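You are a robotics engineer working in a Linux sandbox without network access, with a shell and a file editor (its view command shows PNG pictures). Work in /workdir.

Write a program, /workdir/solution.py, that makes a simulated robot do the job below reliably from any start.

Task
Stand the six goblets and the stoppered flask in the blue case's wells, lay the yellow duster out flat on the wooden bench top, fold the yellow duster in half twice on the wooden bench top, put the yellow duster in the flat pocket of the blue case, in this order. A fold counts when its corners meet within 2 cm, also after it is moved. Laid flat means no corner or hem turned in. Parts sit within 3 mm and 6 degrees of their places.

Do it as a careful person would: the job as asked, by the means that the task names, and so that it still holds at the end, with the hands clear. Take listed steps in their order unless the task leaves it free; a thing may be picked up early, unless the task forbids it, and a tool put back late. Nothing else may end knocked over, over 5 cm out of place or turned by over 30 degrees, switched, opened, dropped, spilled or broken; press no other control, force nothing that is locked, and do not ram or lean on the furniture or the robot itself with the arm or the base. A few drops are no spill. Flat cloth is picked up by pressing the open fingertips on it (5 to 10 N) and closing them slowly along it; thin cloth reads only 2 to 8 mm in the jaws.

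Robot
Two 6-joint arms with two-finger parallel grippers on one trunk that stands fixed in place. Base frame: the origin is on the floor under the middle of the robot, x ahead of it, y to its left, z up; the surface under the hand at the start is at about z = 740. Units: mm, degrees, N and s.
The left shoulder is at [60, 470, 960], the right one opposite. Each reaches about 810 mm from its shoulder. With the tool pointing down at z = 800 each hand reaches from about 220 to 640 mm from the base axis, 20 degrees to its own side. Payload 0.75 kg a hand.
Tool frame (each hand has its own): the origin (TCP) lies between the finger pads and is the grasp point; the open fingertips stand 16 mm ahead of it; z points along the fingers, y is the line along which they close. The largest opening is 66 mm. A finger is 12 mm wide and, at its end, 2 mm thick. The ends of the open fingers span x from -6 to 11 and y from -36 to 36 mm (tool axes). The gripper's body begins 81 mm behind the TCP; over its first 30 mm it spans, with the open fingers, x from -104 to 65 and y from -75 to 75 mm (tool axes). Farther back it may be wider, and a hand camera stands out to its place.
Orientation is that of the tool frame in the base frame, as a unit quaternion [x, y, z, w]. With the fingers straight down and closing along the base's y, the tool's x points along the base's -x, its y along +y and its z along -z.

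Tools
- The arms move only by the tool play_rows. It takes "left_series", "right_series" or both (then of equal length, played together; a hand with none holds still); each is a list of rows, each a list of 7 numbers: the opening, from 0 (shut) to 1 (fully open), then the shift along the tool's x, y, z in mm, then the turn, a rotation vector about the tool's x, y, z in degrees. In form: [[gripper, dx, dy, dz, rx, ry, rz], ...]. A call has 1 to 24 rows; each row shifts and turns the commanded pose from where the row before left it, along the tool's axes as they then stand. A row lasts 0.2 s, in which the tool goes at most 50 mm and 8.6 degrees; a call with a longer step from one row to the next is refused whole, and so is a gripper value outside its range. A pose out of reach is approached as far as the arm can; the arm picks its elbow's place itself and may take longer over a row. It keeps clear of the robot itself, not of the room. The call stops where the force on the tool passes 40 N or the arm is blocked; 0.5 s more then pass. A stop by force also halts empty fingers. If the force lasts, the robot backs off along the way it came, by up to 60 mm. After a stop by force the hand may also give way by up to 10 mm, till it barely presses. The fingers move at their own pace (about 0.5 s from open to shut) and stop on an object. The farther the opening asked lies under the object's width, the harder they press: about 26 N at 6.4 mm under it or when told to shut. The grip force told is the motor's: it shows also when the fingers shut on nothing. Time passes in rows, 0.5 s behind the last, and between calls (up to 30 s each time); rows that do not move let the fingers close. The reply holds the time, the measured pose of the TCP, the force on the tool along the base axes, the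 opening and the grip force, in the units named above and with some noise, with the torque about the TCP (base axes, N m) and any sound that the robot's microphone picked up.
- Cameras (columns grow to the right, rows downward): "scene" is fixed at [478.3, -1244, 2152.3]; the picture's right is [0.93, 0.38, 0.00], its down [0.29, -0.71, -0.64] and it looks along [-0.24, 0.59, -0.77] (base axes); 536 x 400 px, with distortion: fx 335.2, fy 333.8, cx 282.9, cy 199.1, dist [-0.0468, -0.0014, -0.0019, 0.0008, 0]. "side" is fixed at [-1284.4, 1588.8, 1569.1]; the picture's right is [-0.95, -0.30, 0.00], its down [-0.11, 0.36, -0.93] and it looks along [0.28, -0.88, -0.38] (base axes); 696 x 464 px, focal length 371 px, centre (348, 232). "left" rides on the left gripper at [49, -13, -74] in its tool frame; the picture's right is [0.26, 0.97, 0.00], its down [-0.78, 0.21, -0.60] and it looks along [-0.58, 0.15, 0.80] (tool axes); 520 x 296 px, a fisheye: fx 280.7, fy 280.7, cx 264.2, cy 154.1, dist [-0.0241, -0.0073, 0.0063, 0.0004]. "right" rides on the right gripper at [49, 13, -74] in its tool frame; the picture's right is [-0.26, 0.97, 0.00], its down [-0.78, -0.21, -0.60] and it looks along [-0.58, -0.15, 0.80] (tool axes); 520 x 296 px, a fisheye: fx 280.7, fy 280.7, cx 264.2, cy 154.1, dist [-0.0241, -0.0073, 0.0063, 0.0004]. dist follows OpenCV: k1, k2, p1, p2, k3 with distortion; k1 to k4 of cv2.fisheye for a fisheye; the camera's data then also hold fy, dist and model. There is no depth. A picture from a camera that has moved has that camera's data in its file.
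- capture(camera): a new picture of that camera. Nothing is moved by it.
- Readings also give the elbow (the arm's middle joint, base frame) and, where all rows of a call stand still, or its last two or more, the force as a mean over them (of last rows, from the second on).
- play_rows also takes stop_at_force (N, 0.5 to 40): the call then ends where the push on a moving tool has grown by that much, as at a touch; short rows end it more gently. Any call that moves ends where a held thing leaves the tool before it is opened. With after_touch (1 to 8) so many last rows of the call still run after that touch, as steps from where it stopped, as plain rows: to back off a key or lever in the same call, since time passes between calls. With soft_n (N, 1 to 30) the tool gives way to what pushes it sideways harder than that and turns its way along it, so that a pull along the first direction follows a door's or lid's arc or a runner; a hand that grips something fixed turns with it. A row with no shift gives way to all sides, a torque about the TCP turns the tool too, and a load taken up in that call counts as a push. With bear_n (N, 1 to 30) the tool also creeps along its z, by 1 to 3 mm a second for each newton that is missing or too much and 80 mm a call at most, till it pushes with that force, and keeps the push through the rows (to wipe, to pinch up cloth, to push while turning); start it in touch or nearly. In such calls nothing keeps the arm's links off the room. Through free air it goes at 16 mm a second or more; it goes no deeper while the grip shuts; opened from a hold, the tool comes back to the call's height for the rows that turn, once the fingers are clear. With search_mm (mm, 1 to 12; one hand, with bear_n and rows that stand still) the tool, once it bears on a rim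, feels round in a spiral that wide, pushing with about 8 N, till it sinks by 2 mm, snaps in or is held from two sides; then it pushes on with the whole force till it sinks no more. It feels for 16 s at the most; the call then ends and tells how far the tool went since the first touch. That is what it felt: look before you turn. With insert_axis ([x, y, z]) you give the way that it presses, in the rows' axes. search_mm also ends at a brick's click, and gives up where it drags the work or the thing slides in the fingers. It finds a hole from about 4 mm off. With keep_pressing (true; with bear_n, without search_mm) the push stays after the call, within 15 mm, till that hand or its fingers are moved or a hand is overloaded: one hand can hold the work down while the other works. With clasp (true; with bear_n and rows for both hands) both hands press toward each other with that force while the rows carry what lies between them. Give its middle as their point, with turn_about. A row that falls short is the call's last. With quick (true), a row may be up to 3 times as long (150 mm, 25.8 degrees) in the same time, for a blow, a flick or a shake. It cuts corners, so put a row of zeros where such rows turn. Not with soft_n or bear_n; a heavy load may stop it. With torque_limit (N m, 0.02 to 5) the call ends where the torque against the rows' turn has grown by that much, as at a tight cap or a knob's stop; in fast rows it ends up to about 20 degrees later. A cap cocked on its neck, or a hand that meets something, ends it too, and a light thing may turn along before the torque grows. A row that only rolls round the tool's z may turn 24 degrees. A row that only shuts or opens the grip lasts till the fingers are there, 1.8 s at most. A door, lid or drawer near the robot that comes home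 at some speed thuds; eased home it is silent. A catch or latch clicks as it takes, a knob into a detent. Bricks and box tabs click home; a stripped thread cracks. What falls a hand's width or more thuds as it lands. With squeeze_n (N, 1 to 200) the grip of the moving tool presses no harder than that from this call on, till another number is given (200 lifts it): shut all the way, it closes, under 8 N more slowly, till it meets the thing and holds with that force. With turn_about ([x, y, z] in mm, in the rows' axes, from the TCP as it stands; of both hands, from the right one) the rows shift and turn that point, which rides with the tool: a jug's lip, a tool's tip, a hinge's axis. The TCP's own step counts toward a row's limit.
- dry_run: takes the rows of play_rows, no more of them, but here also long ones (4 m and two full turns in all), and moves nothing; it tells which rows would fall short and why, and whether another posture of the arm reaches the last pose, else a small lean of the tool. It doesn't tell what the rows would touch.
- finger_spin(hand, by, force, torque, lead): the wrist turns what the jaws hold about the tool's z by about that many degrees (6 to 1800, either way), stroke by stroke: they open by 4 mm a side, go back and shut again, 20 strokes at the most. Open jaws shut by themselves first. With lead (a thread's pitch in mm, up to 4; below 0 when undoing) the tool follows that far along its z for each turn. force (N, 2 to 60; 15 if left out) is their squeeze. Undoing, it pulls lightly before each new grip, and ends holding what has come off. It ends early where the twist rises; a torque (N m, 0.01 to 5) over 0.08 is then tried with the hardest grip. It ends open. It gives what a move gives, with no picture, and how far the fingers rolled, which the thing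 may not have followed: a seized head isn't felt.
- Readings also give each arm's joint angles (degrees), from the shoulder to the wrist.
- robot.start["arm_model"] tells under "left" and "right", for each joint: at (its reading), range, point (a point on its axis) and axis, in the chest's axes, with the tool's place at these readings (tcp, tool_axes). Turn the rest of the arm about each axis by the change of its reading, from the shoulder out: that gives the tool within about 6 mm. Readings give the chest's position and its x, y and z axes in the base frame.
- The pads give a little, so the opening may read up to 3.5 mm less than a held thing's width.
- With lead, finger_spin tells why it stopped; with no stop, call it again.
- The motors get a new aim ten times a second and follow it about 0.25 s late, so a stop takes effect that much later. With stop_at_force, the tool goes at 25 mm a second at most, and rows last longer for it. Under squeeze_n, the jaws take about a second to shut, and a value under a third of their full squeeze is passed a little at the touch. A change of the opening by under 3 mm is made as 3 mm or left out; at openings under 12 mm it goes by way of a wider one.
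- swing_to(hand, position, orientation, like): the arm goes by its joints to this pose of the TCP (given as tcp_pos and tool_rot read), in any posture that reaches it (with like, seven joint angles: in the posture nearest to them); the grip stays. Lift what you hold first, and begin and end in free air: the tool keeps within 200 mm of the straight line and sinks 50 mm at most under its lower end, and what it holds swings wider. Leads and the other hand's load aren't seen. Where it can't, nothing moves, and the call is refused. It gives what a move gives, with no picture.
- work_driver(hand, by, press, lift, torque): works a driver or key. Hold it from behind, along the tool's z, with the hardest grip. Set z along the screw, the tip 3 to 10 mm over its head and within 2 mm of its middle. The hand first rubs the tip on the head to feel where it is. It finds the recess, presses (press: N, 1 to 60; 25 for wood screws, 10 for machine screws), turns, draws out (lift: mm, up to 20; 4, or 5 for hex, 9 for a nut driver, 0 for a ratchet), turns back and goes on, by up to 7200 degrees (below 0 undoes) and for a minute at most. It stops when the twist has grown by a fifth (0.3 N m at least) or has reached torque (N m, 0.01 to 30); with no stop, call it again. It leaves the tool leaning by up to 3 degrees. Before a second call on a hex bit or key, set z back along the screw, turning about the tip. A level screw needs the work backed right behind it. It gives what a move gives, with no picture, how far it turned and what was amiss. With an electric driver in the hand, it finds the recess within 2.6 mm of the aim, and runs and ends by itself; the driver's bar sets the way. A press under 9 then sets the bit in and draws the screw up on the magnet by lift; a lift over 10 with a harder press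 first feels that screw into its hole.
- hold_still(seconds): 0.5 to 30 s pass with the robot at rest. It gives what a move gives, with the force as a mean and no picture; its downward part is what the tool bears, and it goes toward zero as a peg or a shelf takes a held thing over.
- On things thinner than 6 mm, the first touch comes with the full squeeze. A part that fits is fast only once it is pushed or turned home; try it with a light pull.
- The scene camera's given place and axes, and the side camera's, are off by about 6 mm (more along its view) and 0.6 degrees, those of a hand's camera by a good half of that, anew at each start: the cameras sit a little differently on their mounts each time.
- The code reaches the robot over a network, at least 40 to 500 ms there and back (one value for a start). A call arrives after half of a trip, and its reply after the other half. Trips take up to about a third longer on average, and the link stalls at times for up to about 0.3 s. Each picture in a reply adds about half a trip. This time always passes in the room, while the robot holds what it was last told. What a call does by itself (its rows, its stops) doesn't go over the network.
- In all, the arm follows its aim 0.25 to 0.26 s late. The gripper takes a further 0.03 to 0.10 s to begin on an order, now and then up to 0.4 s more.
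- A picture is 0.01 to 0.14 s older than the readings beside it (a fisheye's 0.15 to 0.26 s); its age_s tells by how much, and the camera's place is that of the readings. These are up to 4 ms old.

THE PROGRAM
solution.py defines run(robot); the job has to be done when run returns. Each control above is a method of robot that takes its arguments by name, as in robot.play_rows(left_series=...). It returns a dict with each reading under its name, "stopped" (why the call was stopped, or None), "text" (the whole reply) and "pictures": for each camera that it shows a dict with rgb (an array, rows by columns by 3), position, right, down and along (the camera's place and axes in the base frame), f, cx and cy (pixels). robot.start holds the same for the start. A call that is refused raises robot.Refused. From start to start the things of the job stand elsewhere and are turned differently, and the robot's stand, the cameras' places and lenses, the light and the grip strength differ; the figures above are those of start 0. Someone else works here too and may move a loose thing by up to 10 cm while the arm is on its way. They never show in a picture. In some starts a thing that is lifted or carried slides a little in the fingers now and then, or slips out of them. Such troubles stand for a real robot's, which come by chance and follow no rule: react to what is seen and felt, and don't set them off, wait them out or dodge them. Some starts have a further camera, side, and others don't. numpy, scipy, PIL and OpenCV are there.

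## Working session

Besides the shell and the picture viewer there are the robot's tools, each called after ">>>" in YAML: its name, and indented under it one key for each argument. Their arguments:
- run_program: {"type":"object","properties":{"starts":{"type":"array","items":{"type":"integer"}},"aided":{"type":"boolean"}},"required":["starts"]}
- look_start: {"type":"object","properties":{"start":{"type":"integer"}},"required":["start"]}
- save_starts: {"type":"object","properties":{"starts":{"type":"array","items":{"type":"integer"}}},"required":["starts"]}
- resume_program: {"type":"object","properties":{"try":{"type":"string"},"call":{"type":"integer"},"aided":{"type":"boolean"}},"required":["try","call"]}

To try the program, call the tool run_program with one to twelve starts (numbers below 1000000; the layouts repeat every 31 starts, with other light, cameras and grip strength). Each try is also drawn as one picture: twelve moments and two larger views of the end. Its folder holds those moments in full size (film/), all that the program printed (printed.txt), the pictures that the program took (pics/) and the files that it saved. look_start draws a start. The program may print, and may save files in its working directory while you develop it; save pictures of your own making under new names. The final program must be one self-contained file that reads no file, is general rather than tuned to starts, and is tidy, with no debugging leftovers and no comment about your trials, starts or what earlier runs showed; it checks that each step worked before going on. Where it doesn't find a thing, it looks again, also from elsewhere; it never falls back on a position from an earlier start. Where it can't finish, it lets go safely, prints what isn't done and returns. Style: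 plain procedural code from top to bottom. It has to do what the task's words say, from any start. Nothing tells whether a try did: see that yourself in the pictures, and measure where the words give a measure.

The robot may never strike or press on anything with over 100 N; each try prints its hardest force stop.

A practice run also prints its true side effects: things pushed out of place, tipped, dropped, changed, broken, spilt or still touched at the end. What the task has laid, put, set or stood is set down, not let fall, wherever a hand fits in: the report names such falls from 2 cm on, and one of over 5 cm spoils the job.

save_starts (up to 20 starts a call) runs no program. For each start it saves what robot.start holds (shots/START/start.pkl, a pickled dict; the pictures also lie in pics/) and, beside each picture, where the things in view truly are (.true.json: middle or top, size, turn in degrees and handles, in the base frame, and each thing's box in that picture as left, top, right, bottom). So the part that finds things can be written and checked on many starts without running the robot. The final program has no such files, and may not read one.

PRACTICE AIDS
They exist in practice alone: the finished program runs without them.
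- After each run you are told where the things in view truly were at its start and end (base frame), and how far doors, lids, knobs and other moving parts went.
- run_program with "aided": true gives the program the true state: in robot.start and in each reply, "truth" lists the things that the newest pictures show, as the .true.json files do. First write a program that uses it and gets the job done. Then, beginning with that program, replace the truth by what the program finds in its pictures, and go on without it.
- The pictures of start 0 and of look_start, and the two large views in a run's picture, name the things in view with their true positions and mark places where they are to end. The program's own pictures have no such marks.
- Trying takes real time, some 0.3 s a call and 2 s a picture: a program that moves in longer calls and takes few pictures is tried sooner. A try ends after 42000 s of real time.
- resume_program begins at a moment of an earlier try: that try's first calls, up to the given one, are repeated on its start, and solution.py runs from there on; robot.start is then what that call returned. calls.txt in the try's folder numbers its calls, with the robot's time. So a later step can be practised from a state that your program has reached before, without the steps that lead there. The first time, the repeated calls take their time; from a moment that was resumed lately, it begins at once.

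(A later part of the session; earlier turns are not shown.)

```bash
cd /workdir; ls; wc -l src/*.py; ls runs | tail -8
```

```text
ba.py
build.sh
cal.pkl
cl.sh
crop.py
ed.py
fit1.py
fit2.py
fit3.py
fric.py
fric2.py
geo.py
kin.py
lg.sh
ls.sh
maps.py
mont.py
names.py
ortho.py
pics
prep.py
runs
shots
show.py
solution.py
src
start0
trk.py
up.py
v
   433 src/a_core.py
   339 src/b_see.py
    78 src/c_room.py
   202 src/d_cloth_see.py
   249 src/e_cloth.py
   257 src/f_flat.py
   216 src/f_fold.py
    86 src/f_pack.py
   300 src/g_set_see.py
   419 src/h_set.py
    38 src/i_run.py
     7 src/t_cloth.py
     7 src/t_fold.py
     6 src/t_fold1.py
     6 src/t_full.py
     7 src/t_lib.py
     7 src/t_pack.py
    23 src/t_pinch.py
    11 src/t_respread.py
    11 src/t_scrape.py
     5 src/t_set.py
   167 src/z_dev.py
  2874 total
070_start3
071_start3
072_start3
073_start3
074_start3
075_start1
075_start20
075_start22
```

```bash
cd /workdir; cat src/h_set.py
```

```text
# ---------------------------------------------------------------- moving the goblets, the flask and its stopper

# For each kind: heights at which it is held, the point of the fingers that holds it, the opening before and after.
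HOLDS = dict(goblet=((47, 52), (3, 0, 0), 54, 42), flask=((104,), (3, 0, 2), 50, 38), stopper=((20.5,), (4, 0, 11), 42, 32))
RODS = dict(goblet=[(0, 60, 17)], flask=[(0, 66, 25.5), (66, 107, 12.5)], stopper=[(0, 24, 11), (24, 39, 6)])
# A thing's way down to its place: aside, above, lean. The low edge of its foot enters a well first and finds the wall.
STRAIGHT = [(0, height, 0) for height in (26, 20, 15, 11, 8, 5, 2, 0, -2)]
WAYS_IN = dict(
    goblet=[(4.5, 30, 16), (4.5, 23, 16), (4.5, 17, 16), (4.5, 13, 16), (4.5, 10.5, 16), (3, 9.5, 16), (1, 8.5, 16),
            (-1, 7, 16), (-1.5, 5, 13), (-1, 3, 9), (-0.5, 1.5, 5), (0, -0.5, 2), (0, -2, 0)],
    flask=[(4, 30, 9), (4, 23, 9), (4, 17, 9), (4, 13, 9), (4, 10.5, 9), (2.5, 9.5, 9), (1, 9, 9),
           (-0.5, 8, 8), (-1.5, 6.5, 6), (-1, 4.5, 3), (-0.5, 2, 1), (0, 0, 0), (0, -2, 0)],
    stopper=STRAIGHT)
ANY_TURN = range(-180, 180, 12)


def rods_of(things):
    return [(carry(thing["T"], a * UP), carry(thing["T"], b * UP), radius)
            for thing in things for a, b, radius in RODS[thing["kind"]]]


def rods_about(things, but=None):
    """What stands in the way: the stopper's block and these things."""
    block = carry(WORLD["board"], [*BLOCK, BOARD])
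    return [(block, block + 14 * UP, 19)] + rods_of([thing for thing in things if thing is not but])


def is_upright(T):
    return T[2, 2] > 0.9


def tidied(T):
    """The same pose of a thing; if it lies, with its y axis level."""
    return T if is_upright(T) else pose(T[:3, 3], turn(2, heading(T[:3, 2])) @ turn(1, np.degrees(np.arccos(T[2, 2]))))


def skin(kind):
    """Points on a thing, in its own frame."""
    ring = np.array([toward(a) for a in range(0, 360, 30)])
    return np.vstack([h * UP + r * ring for h, r, _ in SHAPES[kind][1::2]])


def room_for(points, rods):
    return min(rod_distance(points, *rod).min() for rod in rods)


def grips_on(thing):
    """Ways to hold a thing: poses of the tool in its frame."""
    heights, pad = HOLDS[thing["kind"]][:2]
    angles = [(0, tilt) for tilt in range(0, 51, 5)]
    if not is_upright(thing["T"]):
        pad = np.maximum(pad, (0, 0, 6))
        angles = [(yaw, tilt) for yaw in (0, 180) for tilt in range(-130, 131, 5)
                  if (thing["T"][:3, :3] @ aimed(yaw, tilt))[2, 2] < -0.6]
    return [pose(height * UP - aimed(*both) @ pad, aimed(*both)) for height in heights for both in angles]


def backed_off(T):
    """The pose from which the hand looks at what it is about to take at T."""
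    return shifted(T, 22 * UP - 38 * T[:3, 2])


def ease(T):
    """From 0 down: how much the right arm is cramped or twisted at T."""
    if not reachable("right", T):
        return -np.inf
    q = true_joints("right", T, USUAL)
    wrist = T[:3, 3] - LINKS[5, 2] * T[:3, 2] - shoulder("right")
    return -max(250 - length(wrist[:2]), 0) / 15 - abs(q[3]) / 60 - abs(q[5]) / 60 - max(30 - q[4], 0) / 4


def best_turn(T, grip, turns, width, rods):
    """For a thing at T that may be turned on the spot: the merit of the best pose of the tool, and that pose."""
    best = (-np.inf, None)
    for angle in turns:
        at = nudged(T, np.r_[0, 0, 0, angle * (T[:3, 2] if is_upright(T) else UP)]) @ grip
        poses = backed_off(at), shifted(at, 35 * UP), shifted(at, 5 * toward(bearing("right", at[:3, 3])) - 4 * UP)
        if ease(at) + 12 > best[0] and all(reachable("right", P) for P in poses):
            room = clearance("right", at, width, rods)
            if room > 2 and min(clearance("right", P, width, rods) for P in poses[:2]) > 3:
                tried = sum(length(gap(at, P)) < 25 for P in WORLD["in vain"])
                best = max(best, (min(room, 12) + ease(at) - 6 * tried, at), key=lambda entry: entry[0])
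    return best


def plan_transfer(candidates, goal, things):
    """Which of these things to bring to the goal, and how: (thing, grip, tool's pose to take it, its pose at the goal)."""
    best, placings = (-np.inf, None), {}
    for thing in candidates:
        _, _, before, after = HOLDS[thing["kind"]]
        rods = rods_about(things, thing)
        if room_for(carry(goal, skin(thing["kind"]))[-24:], rods) < 0:
            continue
        for grip in grips_on(thing):
            if grip.tobytes() not in placings:
                placings[grip.tobytes()] = best_turn(goal, grip, ANY_TURN, after, rods)
            merit, leave = placings[grip.tobytes()]
            merit -= 5 * (1 + grip[2, 2]) + length((thing["T"] - goal)[:2, 3]) / 200 + 20 * (thing["share"] < 0.5)
            if merit + 12 > best[0]:
                more, at = best_turn(thing["T"], grip, ANY_TURN if is_upright(thing["T"]) else [0], before, rods)
                if merit + more > best[0]:
                    best = (merit + more, (thing, grip, at, leave @ inverse(grip)))
    dev_print("plan", round(best[0], 1), best[1] and [best[1][0]["kind"]] + [(T[:3, 3].round(), round(heading(T[:2, 1]) - 90), round(np.degrees(np.arccos(-T[2, 2])))) for T in (best[1][2], best[1][3] @ best[1][1])])  #DEV
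    return best[1]


def free_places(kind, things):
    """Poses on free felt for a thing that needs another grip: standing, then lying level on either side."""
    spots = carry(WORLD["board"], level_grid(-90, 100, -260, -160, BOARD, 30.0).reshape(-1, 3))
    rods = rods_about(things)
    spots = sorted(spots, key=lambda spot: -min(room_for(spot[None] + 10 * UP, rods), 90) + 0.1 * abs(spot[0] - 450))[:3]
    lying = [pose(spot + RADIUS[kind] * UP, turn(1, 90) @ turn(2, roll)) @ pose(-HEIGHT[kind] / 2 * UP)
             for spot in spots for roll in (0, 180)]
    return [pose(spot) for spot in spots] + lying


def next_job(things):
    """The next transfer, with the place that it fills, if any, and the other things; None if there is none."""
    home = {thing["place"]: thing["T"] for thing in things if thing.get("home")}
    goals = [(kind, well, well_pose(well)) for kind, well in PLACES if well not in home]
    if FLASK_WELL in home and "mouth" not in home:
        goals.append(("stopper", "mouth", pose(carry(home[FLASK_WELL], PLUGGED[:3, 3]))))
    for kind, place, goal in goals:
        loose = [dict(thing, T=tidied(thing["T"])) for thing in things if thing["kind"] == kind and not thing.get("home")]
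        scene = loose + [thing for thing in things if thing["kind"] != kind or thing.get("home")]
        lying = [thing for thing in loose if not is_upright(thing["T"])]
        for candidates, T, filled in [(loose, goal, place)] + [(lying, T, None) for T in free_places(kind, things)]:
            plan = plan_transfer(candidates, T, scene) if candidates else None
            if plan:
                return (*plan, filled, [thing for thing in scene if thing is not plan[0]])
    return None


def travel(T, rods, load=None):
    """Bring the right hand to T: up, across and down, as low as it and its load stay clear."""
    anchor("right")
    start, width = tool("right"), max(ARM["right"]["width"], ARM["right"]["grip"])
    goal = true_joints("right", T, USUAL)

    def room(q):
        P = true_tool("right", q)
        points = carry(P, np.vstack([FINGERTIP] + ([] if load is None else [load])))
        return min(clearance("right", P, width, rods), case_distance(points).min(), points[:, 2].min() - BENCH,
                   room_for(points, rods))

    if goal is None:
        raise Trouble("a pose of the right hand is out of its reach")
    first_room, last_room = (min(room(q) - 2, 1) for q in (ARM["right"]["q"], goal))
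    for height in min(start[2, 3], T[2, 3]) + np.array([0, 20, 35, 50, 65, 80, 100, 125, 150, 180, 220]):
        first, last = (raised("right", P, height - P[2, 3]) if height > P[2, 3] else P for P in (start, T))
        up = joint_path("right", line(start, first, 16))
        down = joint_path("right", [T] + line(T, last, 16), goal)
        if up is None or down is None:
            continue
        across = joint_path("right", line(first, last, 26), up[-1])
        if across is None or np.abs(across[-1] - down[-1]).max() > 1:
            across = joint_line("right", down[-1], up[-1])
        if all(room(q) > least for path, least in ((up[-1:] + across, 7), (up[1:], first_room), (down[2:], last_room))
               for q in path):
            dev_print("travel at", round(height), "rows", len(up), len(across), len(down))  #DEV
            return follow({"right": up * (first is not start) + across + down[-2::-1] * (last is not T)}, rest=1)
    raise Trouble("the right hand finds no clear way")


# Where to look: the frame and the spot in it, the camera's heading and its distance.
SET_VIEWS = [("case", 120, 30, 20, 350), ("case", 90, 30, 55, 340), ("board", -30, -290, 30, 370), ("board", 0, -180, -25, 370)]
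MORE_VIEWS = [("board", 170, -330, 0, 330), ("board", -120, -340, -30, 330), ("board", -140, -170, 60, 330),
              ("case", -70, 20, 45, 330), ("board", 170, -130, 25, 300)]


def survey_set(spots=SET_VIEWS):
    """Look over case and board; returns the things found."""
    views = []
    for frame, x, y, yaw, distance in spots:
        spot = carry(WORLD[frame], [x, y, RIM])
        poses = [viewing_pose("right", spot, yaw, tilt, distance) for tilt in range(-15, 45, 5)]
        T = next((T for T in poses if ease(T) > -4), poses[-1])
        ARM["right"]["grip"] = FULL
        if views:
            go("right", T, rest=2)
        else:
            travel(T, WORLD.get("rods") or rods_about([]))
        views.append(snap("right"))
        views[-1]["tag"] = "set"  #DEV
        if len(views) == 1:
            refind_case(views[0])
        else:
            follow_case(views[-1], 0.3)
    things = find_set(views)
    WORLD["rods"] = rods_about(things)
    for view in views: view["things"] = things  #DEV
    return things


def look_closely(thing, at, others):
    """Look at a thing from just before the pose `at`; returns its pose, or None if it is not there."""
    kind = thing["kind"]
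    ARM["right"]["grip"] = HOLDS[kind][2]
    travel(backed_off(at), rods_about(others + [thing]))
    play({"right": still_rows("right", 1)})
    view = snap("right")
    eye = view["T"][:3, 3]
    leave_out([view], [other for other in others if length(other["T"][:3, 3] - eye) < length(thing["T"][:3, 3] - eye)])
    T, share = fit_thing([view], kind, thing["T"], (5, 5, 1, 0.5, 0.5, 0.5) if is_upright(thing["T"]) else LOOSE, 6.0)
    if kind == "stopper" and "place" not in thing or not is_upright(thing["T"]):
        anew = fit_resting([view], kind, carry(thing["T"], (19 if kind == "stopper" else 8) * UP), 7.0)
        T, share = max((T, share + 0.08), anew, key=lambda fit: fit[1])
    if "place" in thing:
        T, share = max((T, share), fit_thing([view], kind, thing["T"], (4, 4, 3, 8, 8, 1), 6.0), key=lambda fit: fit[1])
    dev_print("take", kind, T is not None and gap(T, thing["T"]).round(1), round(share, 2)); view["things"] = [dict(kind=kind, T=T)] * (T is not None); view["tag"] = "take"  #DEV
    return tidied(T) if share > 0.4 else None


def take(kind, T, at, planned):
    """Close the fingers at `at` on the thing at T; returns the pose of the tool in its frame, or None."""
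    why = move("right", at, speed=12, rest=1)
    if length(gap(tool("right"), at)[:3]) > 1.5 and not why:
        why = move("right", at, rest=1)
    dev_print(" at", gap(tool("right"), at).round(1))  #DEV
    if why or length(gap(tool("right"), at)[:3]) > 5:
        return None
    held = inverse(tool("right")) @ T
    held[1, 3] -= carry(held, HOLDS[kind][0][0] * UP)[1]
    set_grip("right", 0)
    dev_print(" shut", ARM["right"]["width"], gap(tool("right"), at).round(1))  #DEV
    grip = inverse(held)
    return pose([0, 0, 0], turn(2, heading(planned[:2, 1]) - heading(grip[:2, 1]))) @ grip if holding() else None


def holding():
    return ARM["right"]["width"] > 12


def see_held(load, others):
    """Look at the held thing and note how it lies in the fingers now; returns the picture."""
    view, kind = snap("right"), load["kind"]
    hand, pad = view["T"] @ inverse(mount("right")), pose(HOLDS[kind][1])
    held = hand @ inverse(load["grip"])

    def fit(guess, spread):
        T, share = fit_thing([view], kind, guess, spread, 5.0)
        return T, share * min(len(edges_in_view(view, kind, T)[0]) / len(edges_in_view(view, kind, held)[0]), 1)

    T, share = fit(held, (2, 2, 3, 4, 4, 1))
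    if share < 0.4:
        slid = max((fit(hand @ pad @ pose([0, 0, 0], turn(1, angle)) @ inverse(load["grip"] @ pad) @ pose(down * UP),
                        (3, 3, 3, 5, 5, 1)) for angle in range(-30, 31, 10) for down in (-6, 0, 6)), key=lambda found: found[1])
        T, share = slid if slid[1] > max(share + 0.15, 0.42) else (T if share > 0.33 else held, share)
    dev_print("held", gap(T, held).round(1), round(share, 2)); view["things"] = [dict(kind=kind, T=T)]; view["tag"] = "held"  #DEV
    load["grip"] = inverse(T) @ hand
    leave_out([view], [dict(kind=kind, T=T)])
    view["hidden"] = thing_shadow(view, others + [dict(kind=kind, T=T)]) | finger_shadow(view)
    return view


def way_down(goal, grip, way, side):
    """The tool's poses that lead a held thing to its goal, leaning toward `side` on the way."""
    return [pose(goal[:3, 3] - aside * toward(side) + height * UP, spin(lean * toward(side + 90)) @ goal[:3, :3]) @ grip
            for aside, height, lean in way]


def best_side(kind, goal, grip, way, rods):
    """The side toward which a thing leans best; if all is equal, toward the camera."""
    def merit(side):
        poses = way_down(goal, grip, way, side)[:8:3]
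        room = min(min(clearance("right", P, HOLDS[kind][3] - 8, rods), room_for(carry(P @ inverse(grip), skin(kind)), rods))
                   for P in poses)
        return min(room, 10) + min(ease(P) for P in poses) + 2 * toward(side) @ (goal @ grip)[:3, 0]
    return max(range(0, 360, 15), key=merit)


def goal_in_view(view, goal, others):
    """Where a goal in a well or in the flask's mouth lies for the arm, as a picture from above it shows."""
    if goal[2, 3] > RIM:
        flask = next(other["T"] for other in others if other["kind"] == "flask")
        T, share = fit_thing([view], "flask", flask, (2, 2, 1, 0.5, 0.5, 0.5), 4.0)
        dev_print(" flask", gap(T, flask).round(1), round(share, 2)); view["things"].append(dict(kind="flask", T=T))  #DEV
        return carry(T, PLUGGED[:3, 3]) if share > 0.3 else goal[:3, 3]
    modelled, case = view["T"], WORLD["case"]
    follow_case(view, 1.0)
    goal[:] = WORLD["case"] @ inverse(case) @ goal
    return carry(modelled @ inverse(view["T"]), goal[:3, 3])


def press_down(T):
    """Press the right hand down toward T, harder step by step, and keep it from wandering aside meanwhile."""
    arm = ARM["right"]
    aim = joints_for("right", arm["command"], arm["q"])
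    for _ in range(10):
        here, places, axes = chain("right", arm["q"])
        above = tool("right")[2, 3] - T[2, 3]
        level = true_joints("right", shifted(T, above * UP), arm["q"])
        if arm["force"][2] > 25 or above < -3 and arm["force"][2] > 18 or level is None:
            break
        levers = np.cross(axes, here[:3, 3] - places)[:, 2] / 1000
        aim = aim + 0.7 * (level - arm["q"]) - 4 * np.degrees(levers / STIFFNESS)
        rows = rows_between(arm["command"], chain("right", aim)[0], arm["grip"])
        arm["command"] = chain("right", aim)[0]
        if play({"right": rows + still_rows("right", 2)}):
            return
        dev_press(T, aim)  #DEV
    arm["command"], pressing = chain("right", arm["q"])[0], arm["command"]
    play({"right": rows_between(pressing, arm["command"], arm["grip"])})


def bring_over(load, goal, way, rods):
    """Carry the held thing to where its way down begins; returns the side toward which it leans."""
    side = best_side(load["kind"], goal, load["grip"], way, rods)
    travel(way_down(goal, load["grip"], way, side)[0], rods, carry(inverse(load["grip"]), skin(load["kind"])))
    return side


def put_down(load, goal, place, others):
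    """Bring the held thing to its goal and let go of it there; it stays in the hand if it will not go down."""
    kind, rods = load["kind"], rods_about(others)
    way = WAYS_IN[kind] if place else STRAIGHT
    side = bring_over(load, goal, way, rods)
    for along, across in ((0, 0), (0, 0), (-1.5, 0), (0, 2), (0, -2), (2, 0)):
        if not holding():
            return
        grip, view = load["grip"], see_held(load, others)
        spot = goal_in_view(view, goal, others) if place else goal[:3, 3]
        poses = way_down(pose(spot + turn(2, side) @ [along, across, 0], goal[:3, :3]), load["grip"], way, side)
        if length(gap(grip, load["grip"])[3:]) > 8 or joint_path("right", poses) is None:
            _, leave = best_turn(goal, load["grip"], ANY_TURN, HOLDS[kind][3], rods)
            if leave is None:
                return
            goal = leave @ inverse(load["grip"])
            side = bring_over(load, goal, way, rods)
            continue
        dev_print(" side", side, "aim", (spot - goal[:3, 3]).round(1), along, across)  #DEV
        why = trace("right", poses, rest=1)
        above = (tool("right") @ inverse(load["grip"]))[2, 3] - spot[2]
        dev_print(" down", ((tool("right") @ inverse(load["grip"]))[:3, 3] - spot) @ turn(2, side), ARM["right"]["force"], ARM["right"]["width"])  #DEV
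        if above < (8 if place == "mouth" else 3.5) and not why:
            if place == "mouth":
                press_down(shifted(poses[-1], 2 * UP))
            WORLD["seated"] += [place] * holding()
            WORLD["rods"] = rods + rods_of([dict(kind=kind, T=goal)])
            load.clear()
            set_grip("right", HOLDS[kind][3])
            return
        if why:
            move("right", raised("right", tool("right"), 12))
            anchor("right")
        move("right", poses[0], speed=8, rest=1)
        if above > 15:
            return


def set_aside(load, others):
    """Put a held thing that did not go into its place down on free felt, standing or else lying."""
    for spot in free_places(load["kind"], others):
        _, leave = best_turn(spot, load["grip"], ANY_TURN, HOLDS[load["kind"]][3], rods_about(others))
        if leave is not None:
            return put_down(load, leave @ inverse(load["grip"]), None, others)


def back_off():
    """Draw the right hand out from what it has put down or missed."""
    T = tool("right")
    move("right", backed_off(T) if reachable("right", backed_off(T)) else raised("right", T, 50), speed=14)


def transfer(thing, planned, at, goal, place, others):
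    """Take a thing and put it down at its goal. Returns the things anew if it lay otherwise than planned."""
    kind, load = thing["kind"], {}
    T = look_closely(thing, at, others)
    if T is None:
        WORLD["misses"].append(middle_of(kind, thing["T"]))
        return None
    if T[:3, 2] @ thing["T"][:3, 2] < 0.97:
        return others + [dict(thing, T=T, share=1.0)]
    WORLD["seated"] = [filled for filled in WORLD["seated"] if filled not in (place, thing.get("place"))]
    grip = take(kind, T, shifted(at, T[:3, 3] - thing["T"][:3, 3]) if is_upright(T) else T @ planned, planned)
    if grip is not None:
        load.update(kind=kind, grip=grip)
        try:
            put_down(load, goal, place, others)
        except Trouble as trouble:
            dev_print("trouble", trouble)  #DEV
            print("The %s did not go into its place: %s." % (kind, trouble))
        if load and holding():
            WORLD["in vain"].append(goal @ planned)
            set_aside(load, others)
        if load and holding():
            raise Trouble("the %s in the right hand cannot be put down" % kind)
    if grip is None or load:
        set_grip("right", HOLDS[kind][2])
    back_off()
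    return None


def stand_set():
    """Stand the goblets and the flask in their wells and the stopper in the flask."""
    things, searches = survey_set(), 0
    for _ in range(32):
        dev_mark("set%d" % _)  #DEV
        if sum(bool(thing.get("home")) for thing in things) == len(PLACES) + 1:
            dev_print("SET DONE")  #DEV
            return
        job = next_job(things)
        if job is None:
            searches += 1
            if searches > 3:
                break
            things = survey_set(SET_VIEWS + MORE_VIEWS[::(-1) ** searches])
            continue
        try:
            things = transfer(*job) or survey_set()
        except Trouble as trouble:
            dev_print("trouble", trouble)  #DEV
            if ARM["right"]["grip"] == 0 and holding():
                raise
            things = survey_set()
        WORLD["in vain"].append(job[2])
    raise Trouble("not all of the goblets, the flask and its stopper could be found and reached")
```

```bash
cd /workdir; grep -n "set6\|set7\|set8" runs/075_start1/log.txt | head; awk '/MARK set7/,/SET DONE/' runs/075_start1/log.txt | cut -c1-220
```

```text
197:[155 244s] MARK set6 call 155
222:[174 272s] MARK set7 call 174
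249:[195 308s] MARK set8 call 195
[174 272s] MARK set7 call 174
[174 272s] plan 5.3 ['stopper', (array([ 561., -304.,  786.]), 24, 20), (array([558., -65., 895.]), 36, 20)]
[174 272s] travel at 844 rows 1 11 2
[177 277s]   resting stopper [ 561. -304.  773.] 0.8 [ 561.5 -304.2  773.7] [0.0, 0.0, 1.0] 0.81
[177 277s] take stopper [ 0.  -0.   0.2 -0.   0.1  0. ] 0.91
[178 279s]  at [ 0.6 -0.3 -0.6  0.1 -0.1 -0.1]
[179 280s]  shut 20.5 [ 1.2  0.6 -0.   0.3 -0.4 -0.1]
[179 280s] travel at 821 rows 3 10 2
[181 284s] held [ 0.2  0.5 -2.1  1.3 -0.2 -0. ] 0.38
[181 284s]  flask [ 0.5  0.9  0.7  0.1  0.  -0. ] 0.84
[181 284s] travel at 862 rows 1 12 5
[183 289s] held [-1.2  0.1  2.1 -0.4  2.2  0. ] 0.35
[183 289s]  side 150 aim [0. 0. 0.] 0 0
[184 292s]  down [-2.6 -2.4  0.4] [-0.5  0.3  8.9] 20.5
[186 295s] travel at 841 rows 1 12 2
[188 298s] case 60 fits 86 moved [-2.9 -4.2  0.2] camera [-0.  -0.   0.2 -0.   0.  -0. ]
[190 301s] case 61 fits 123 moved [-2.9 -4.1  0.2] camera [-0.1 -0.2  0.5  0.   0.  -0. ]
[192 303s] case 62 fits 113 moved [-3.  -4.2  0.2] camera [ 0.3  0.1  0.2 -0.  -0.1 -0.1]
[194 306s] case 63 fits 62 moved [-3.1 -4.2  0.2] camera [ 0.5  0.  -0.2 -0.  -0.1 -0. ]
[194 306s]   place (118, 72) 0.57/0.29 [-0.1 -0.9 -1.   0.   3.5 -0. ] 0.9,4
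[194 306s]   place (60, 72) 0.60/0.26 [-1.2 -0.9 -0.8 -3.6  1.4 -0. ] 1.5,4
[194 306s]   place (60, 24) 0.57/0.32 [-1.6 -2.4 -0.7 -2.6  4.5 -0. ] 2.9,5
[194 306s]   place (118, -72) 0.66/0.43 [-1.9 -0.3 -0.4  0.6  2.   0. ] 1.9,2
[194 306s]   place (60, -24) 0.56/0.31 [-2.5 -2.2 -0.8 -3.7  5.7  0. ] 3.4,7
[194 306s]   place (60, -72) 0.55/0.35 [-2.8  0.4 -0.6  1.3  5.5  0. ] 2.8,6
[194 306s]   place (118, 0) 0.84/0.45 [ 1.   0.3  0.2 -0.6  0.8  0. ] 1.0,1
[194 306s]   place mouth 0.39/0.20 [-1.  -0.  -0.   3.3 -2.7  0. ] 1.0,4
[195 308s] MARK set8 call 195
[195 308s] SET DONE
```

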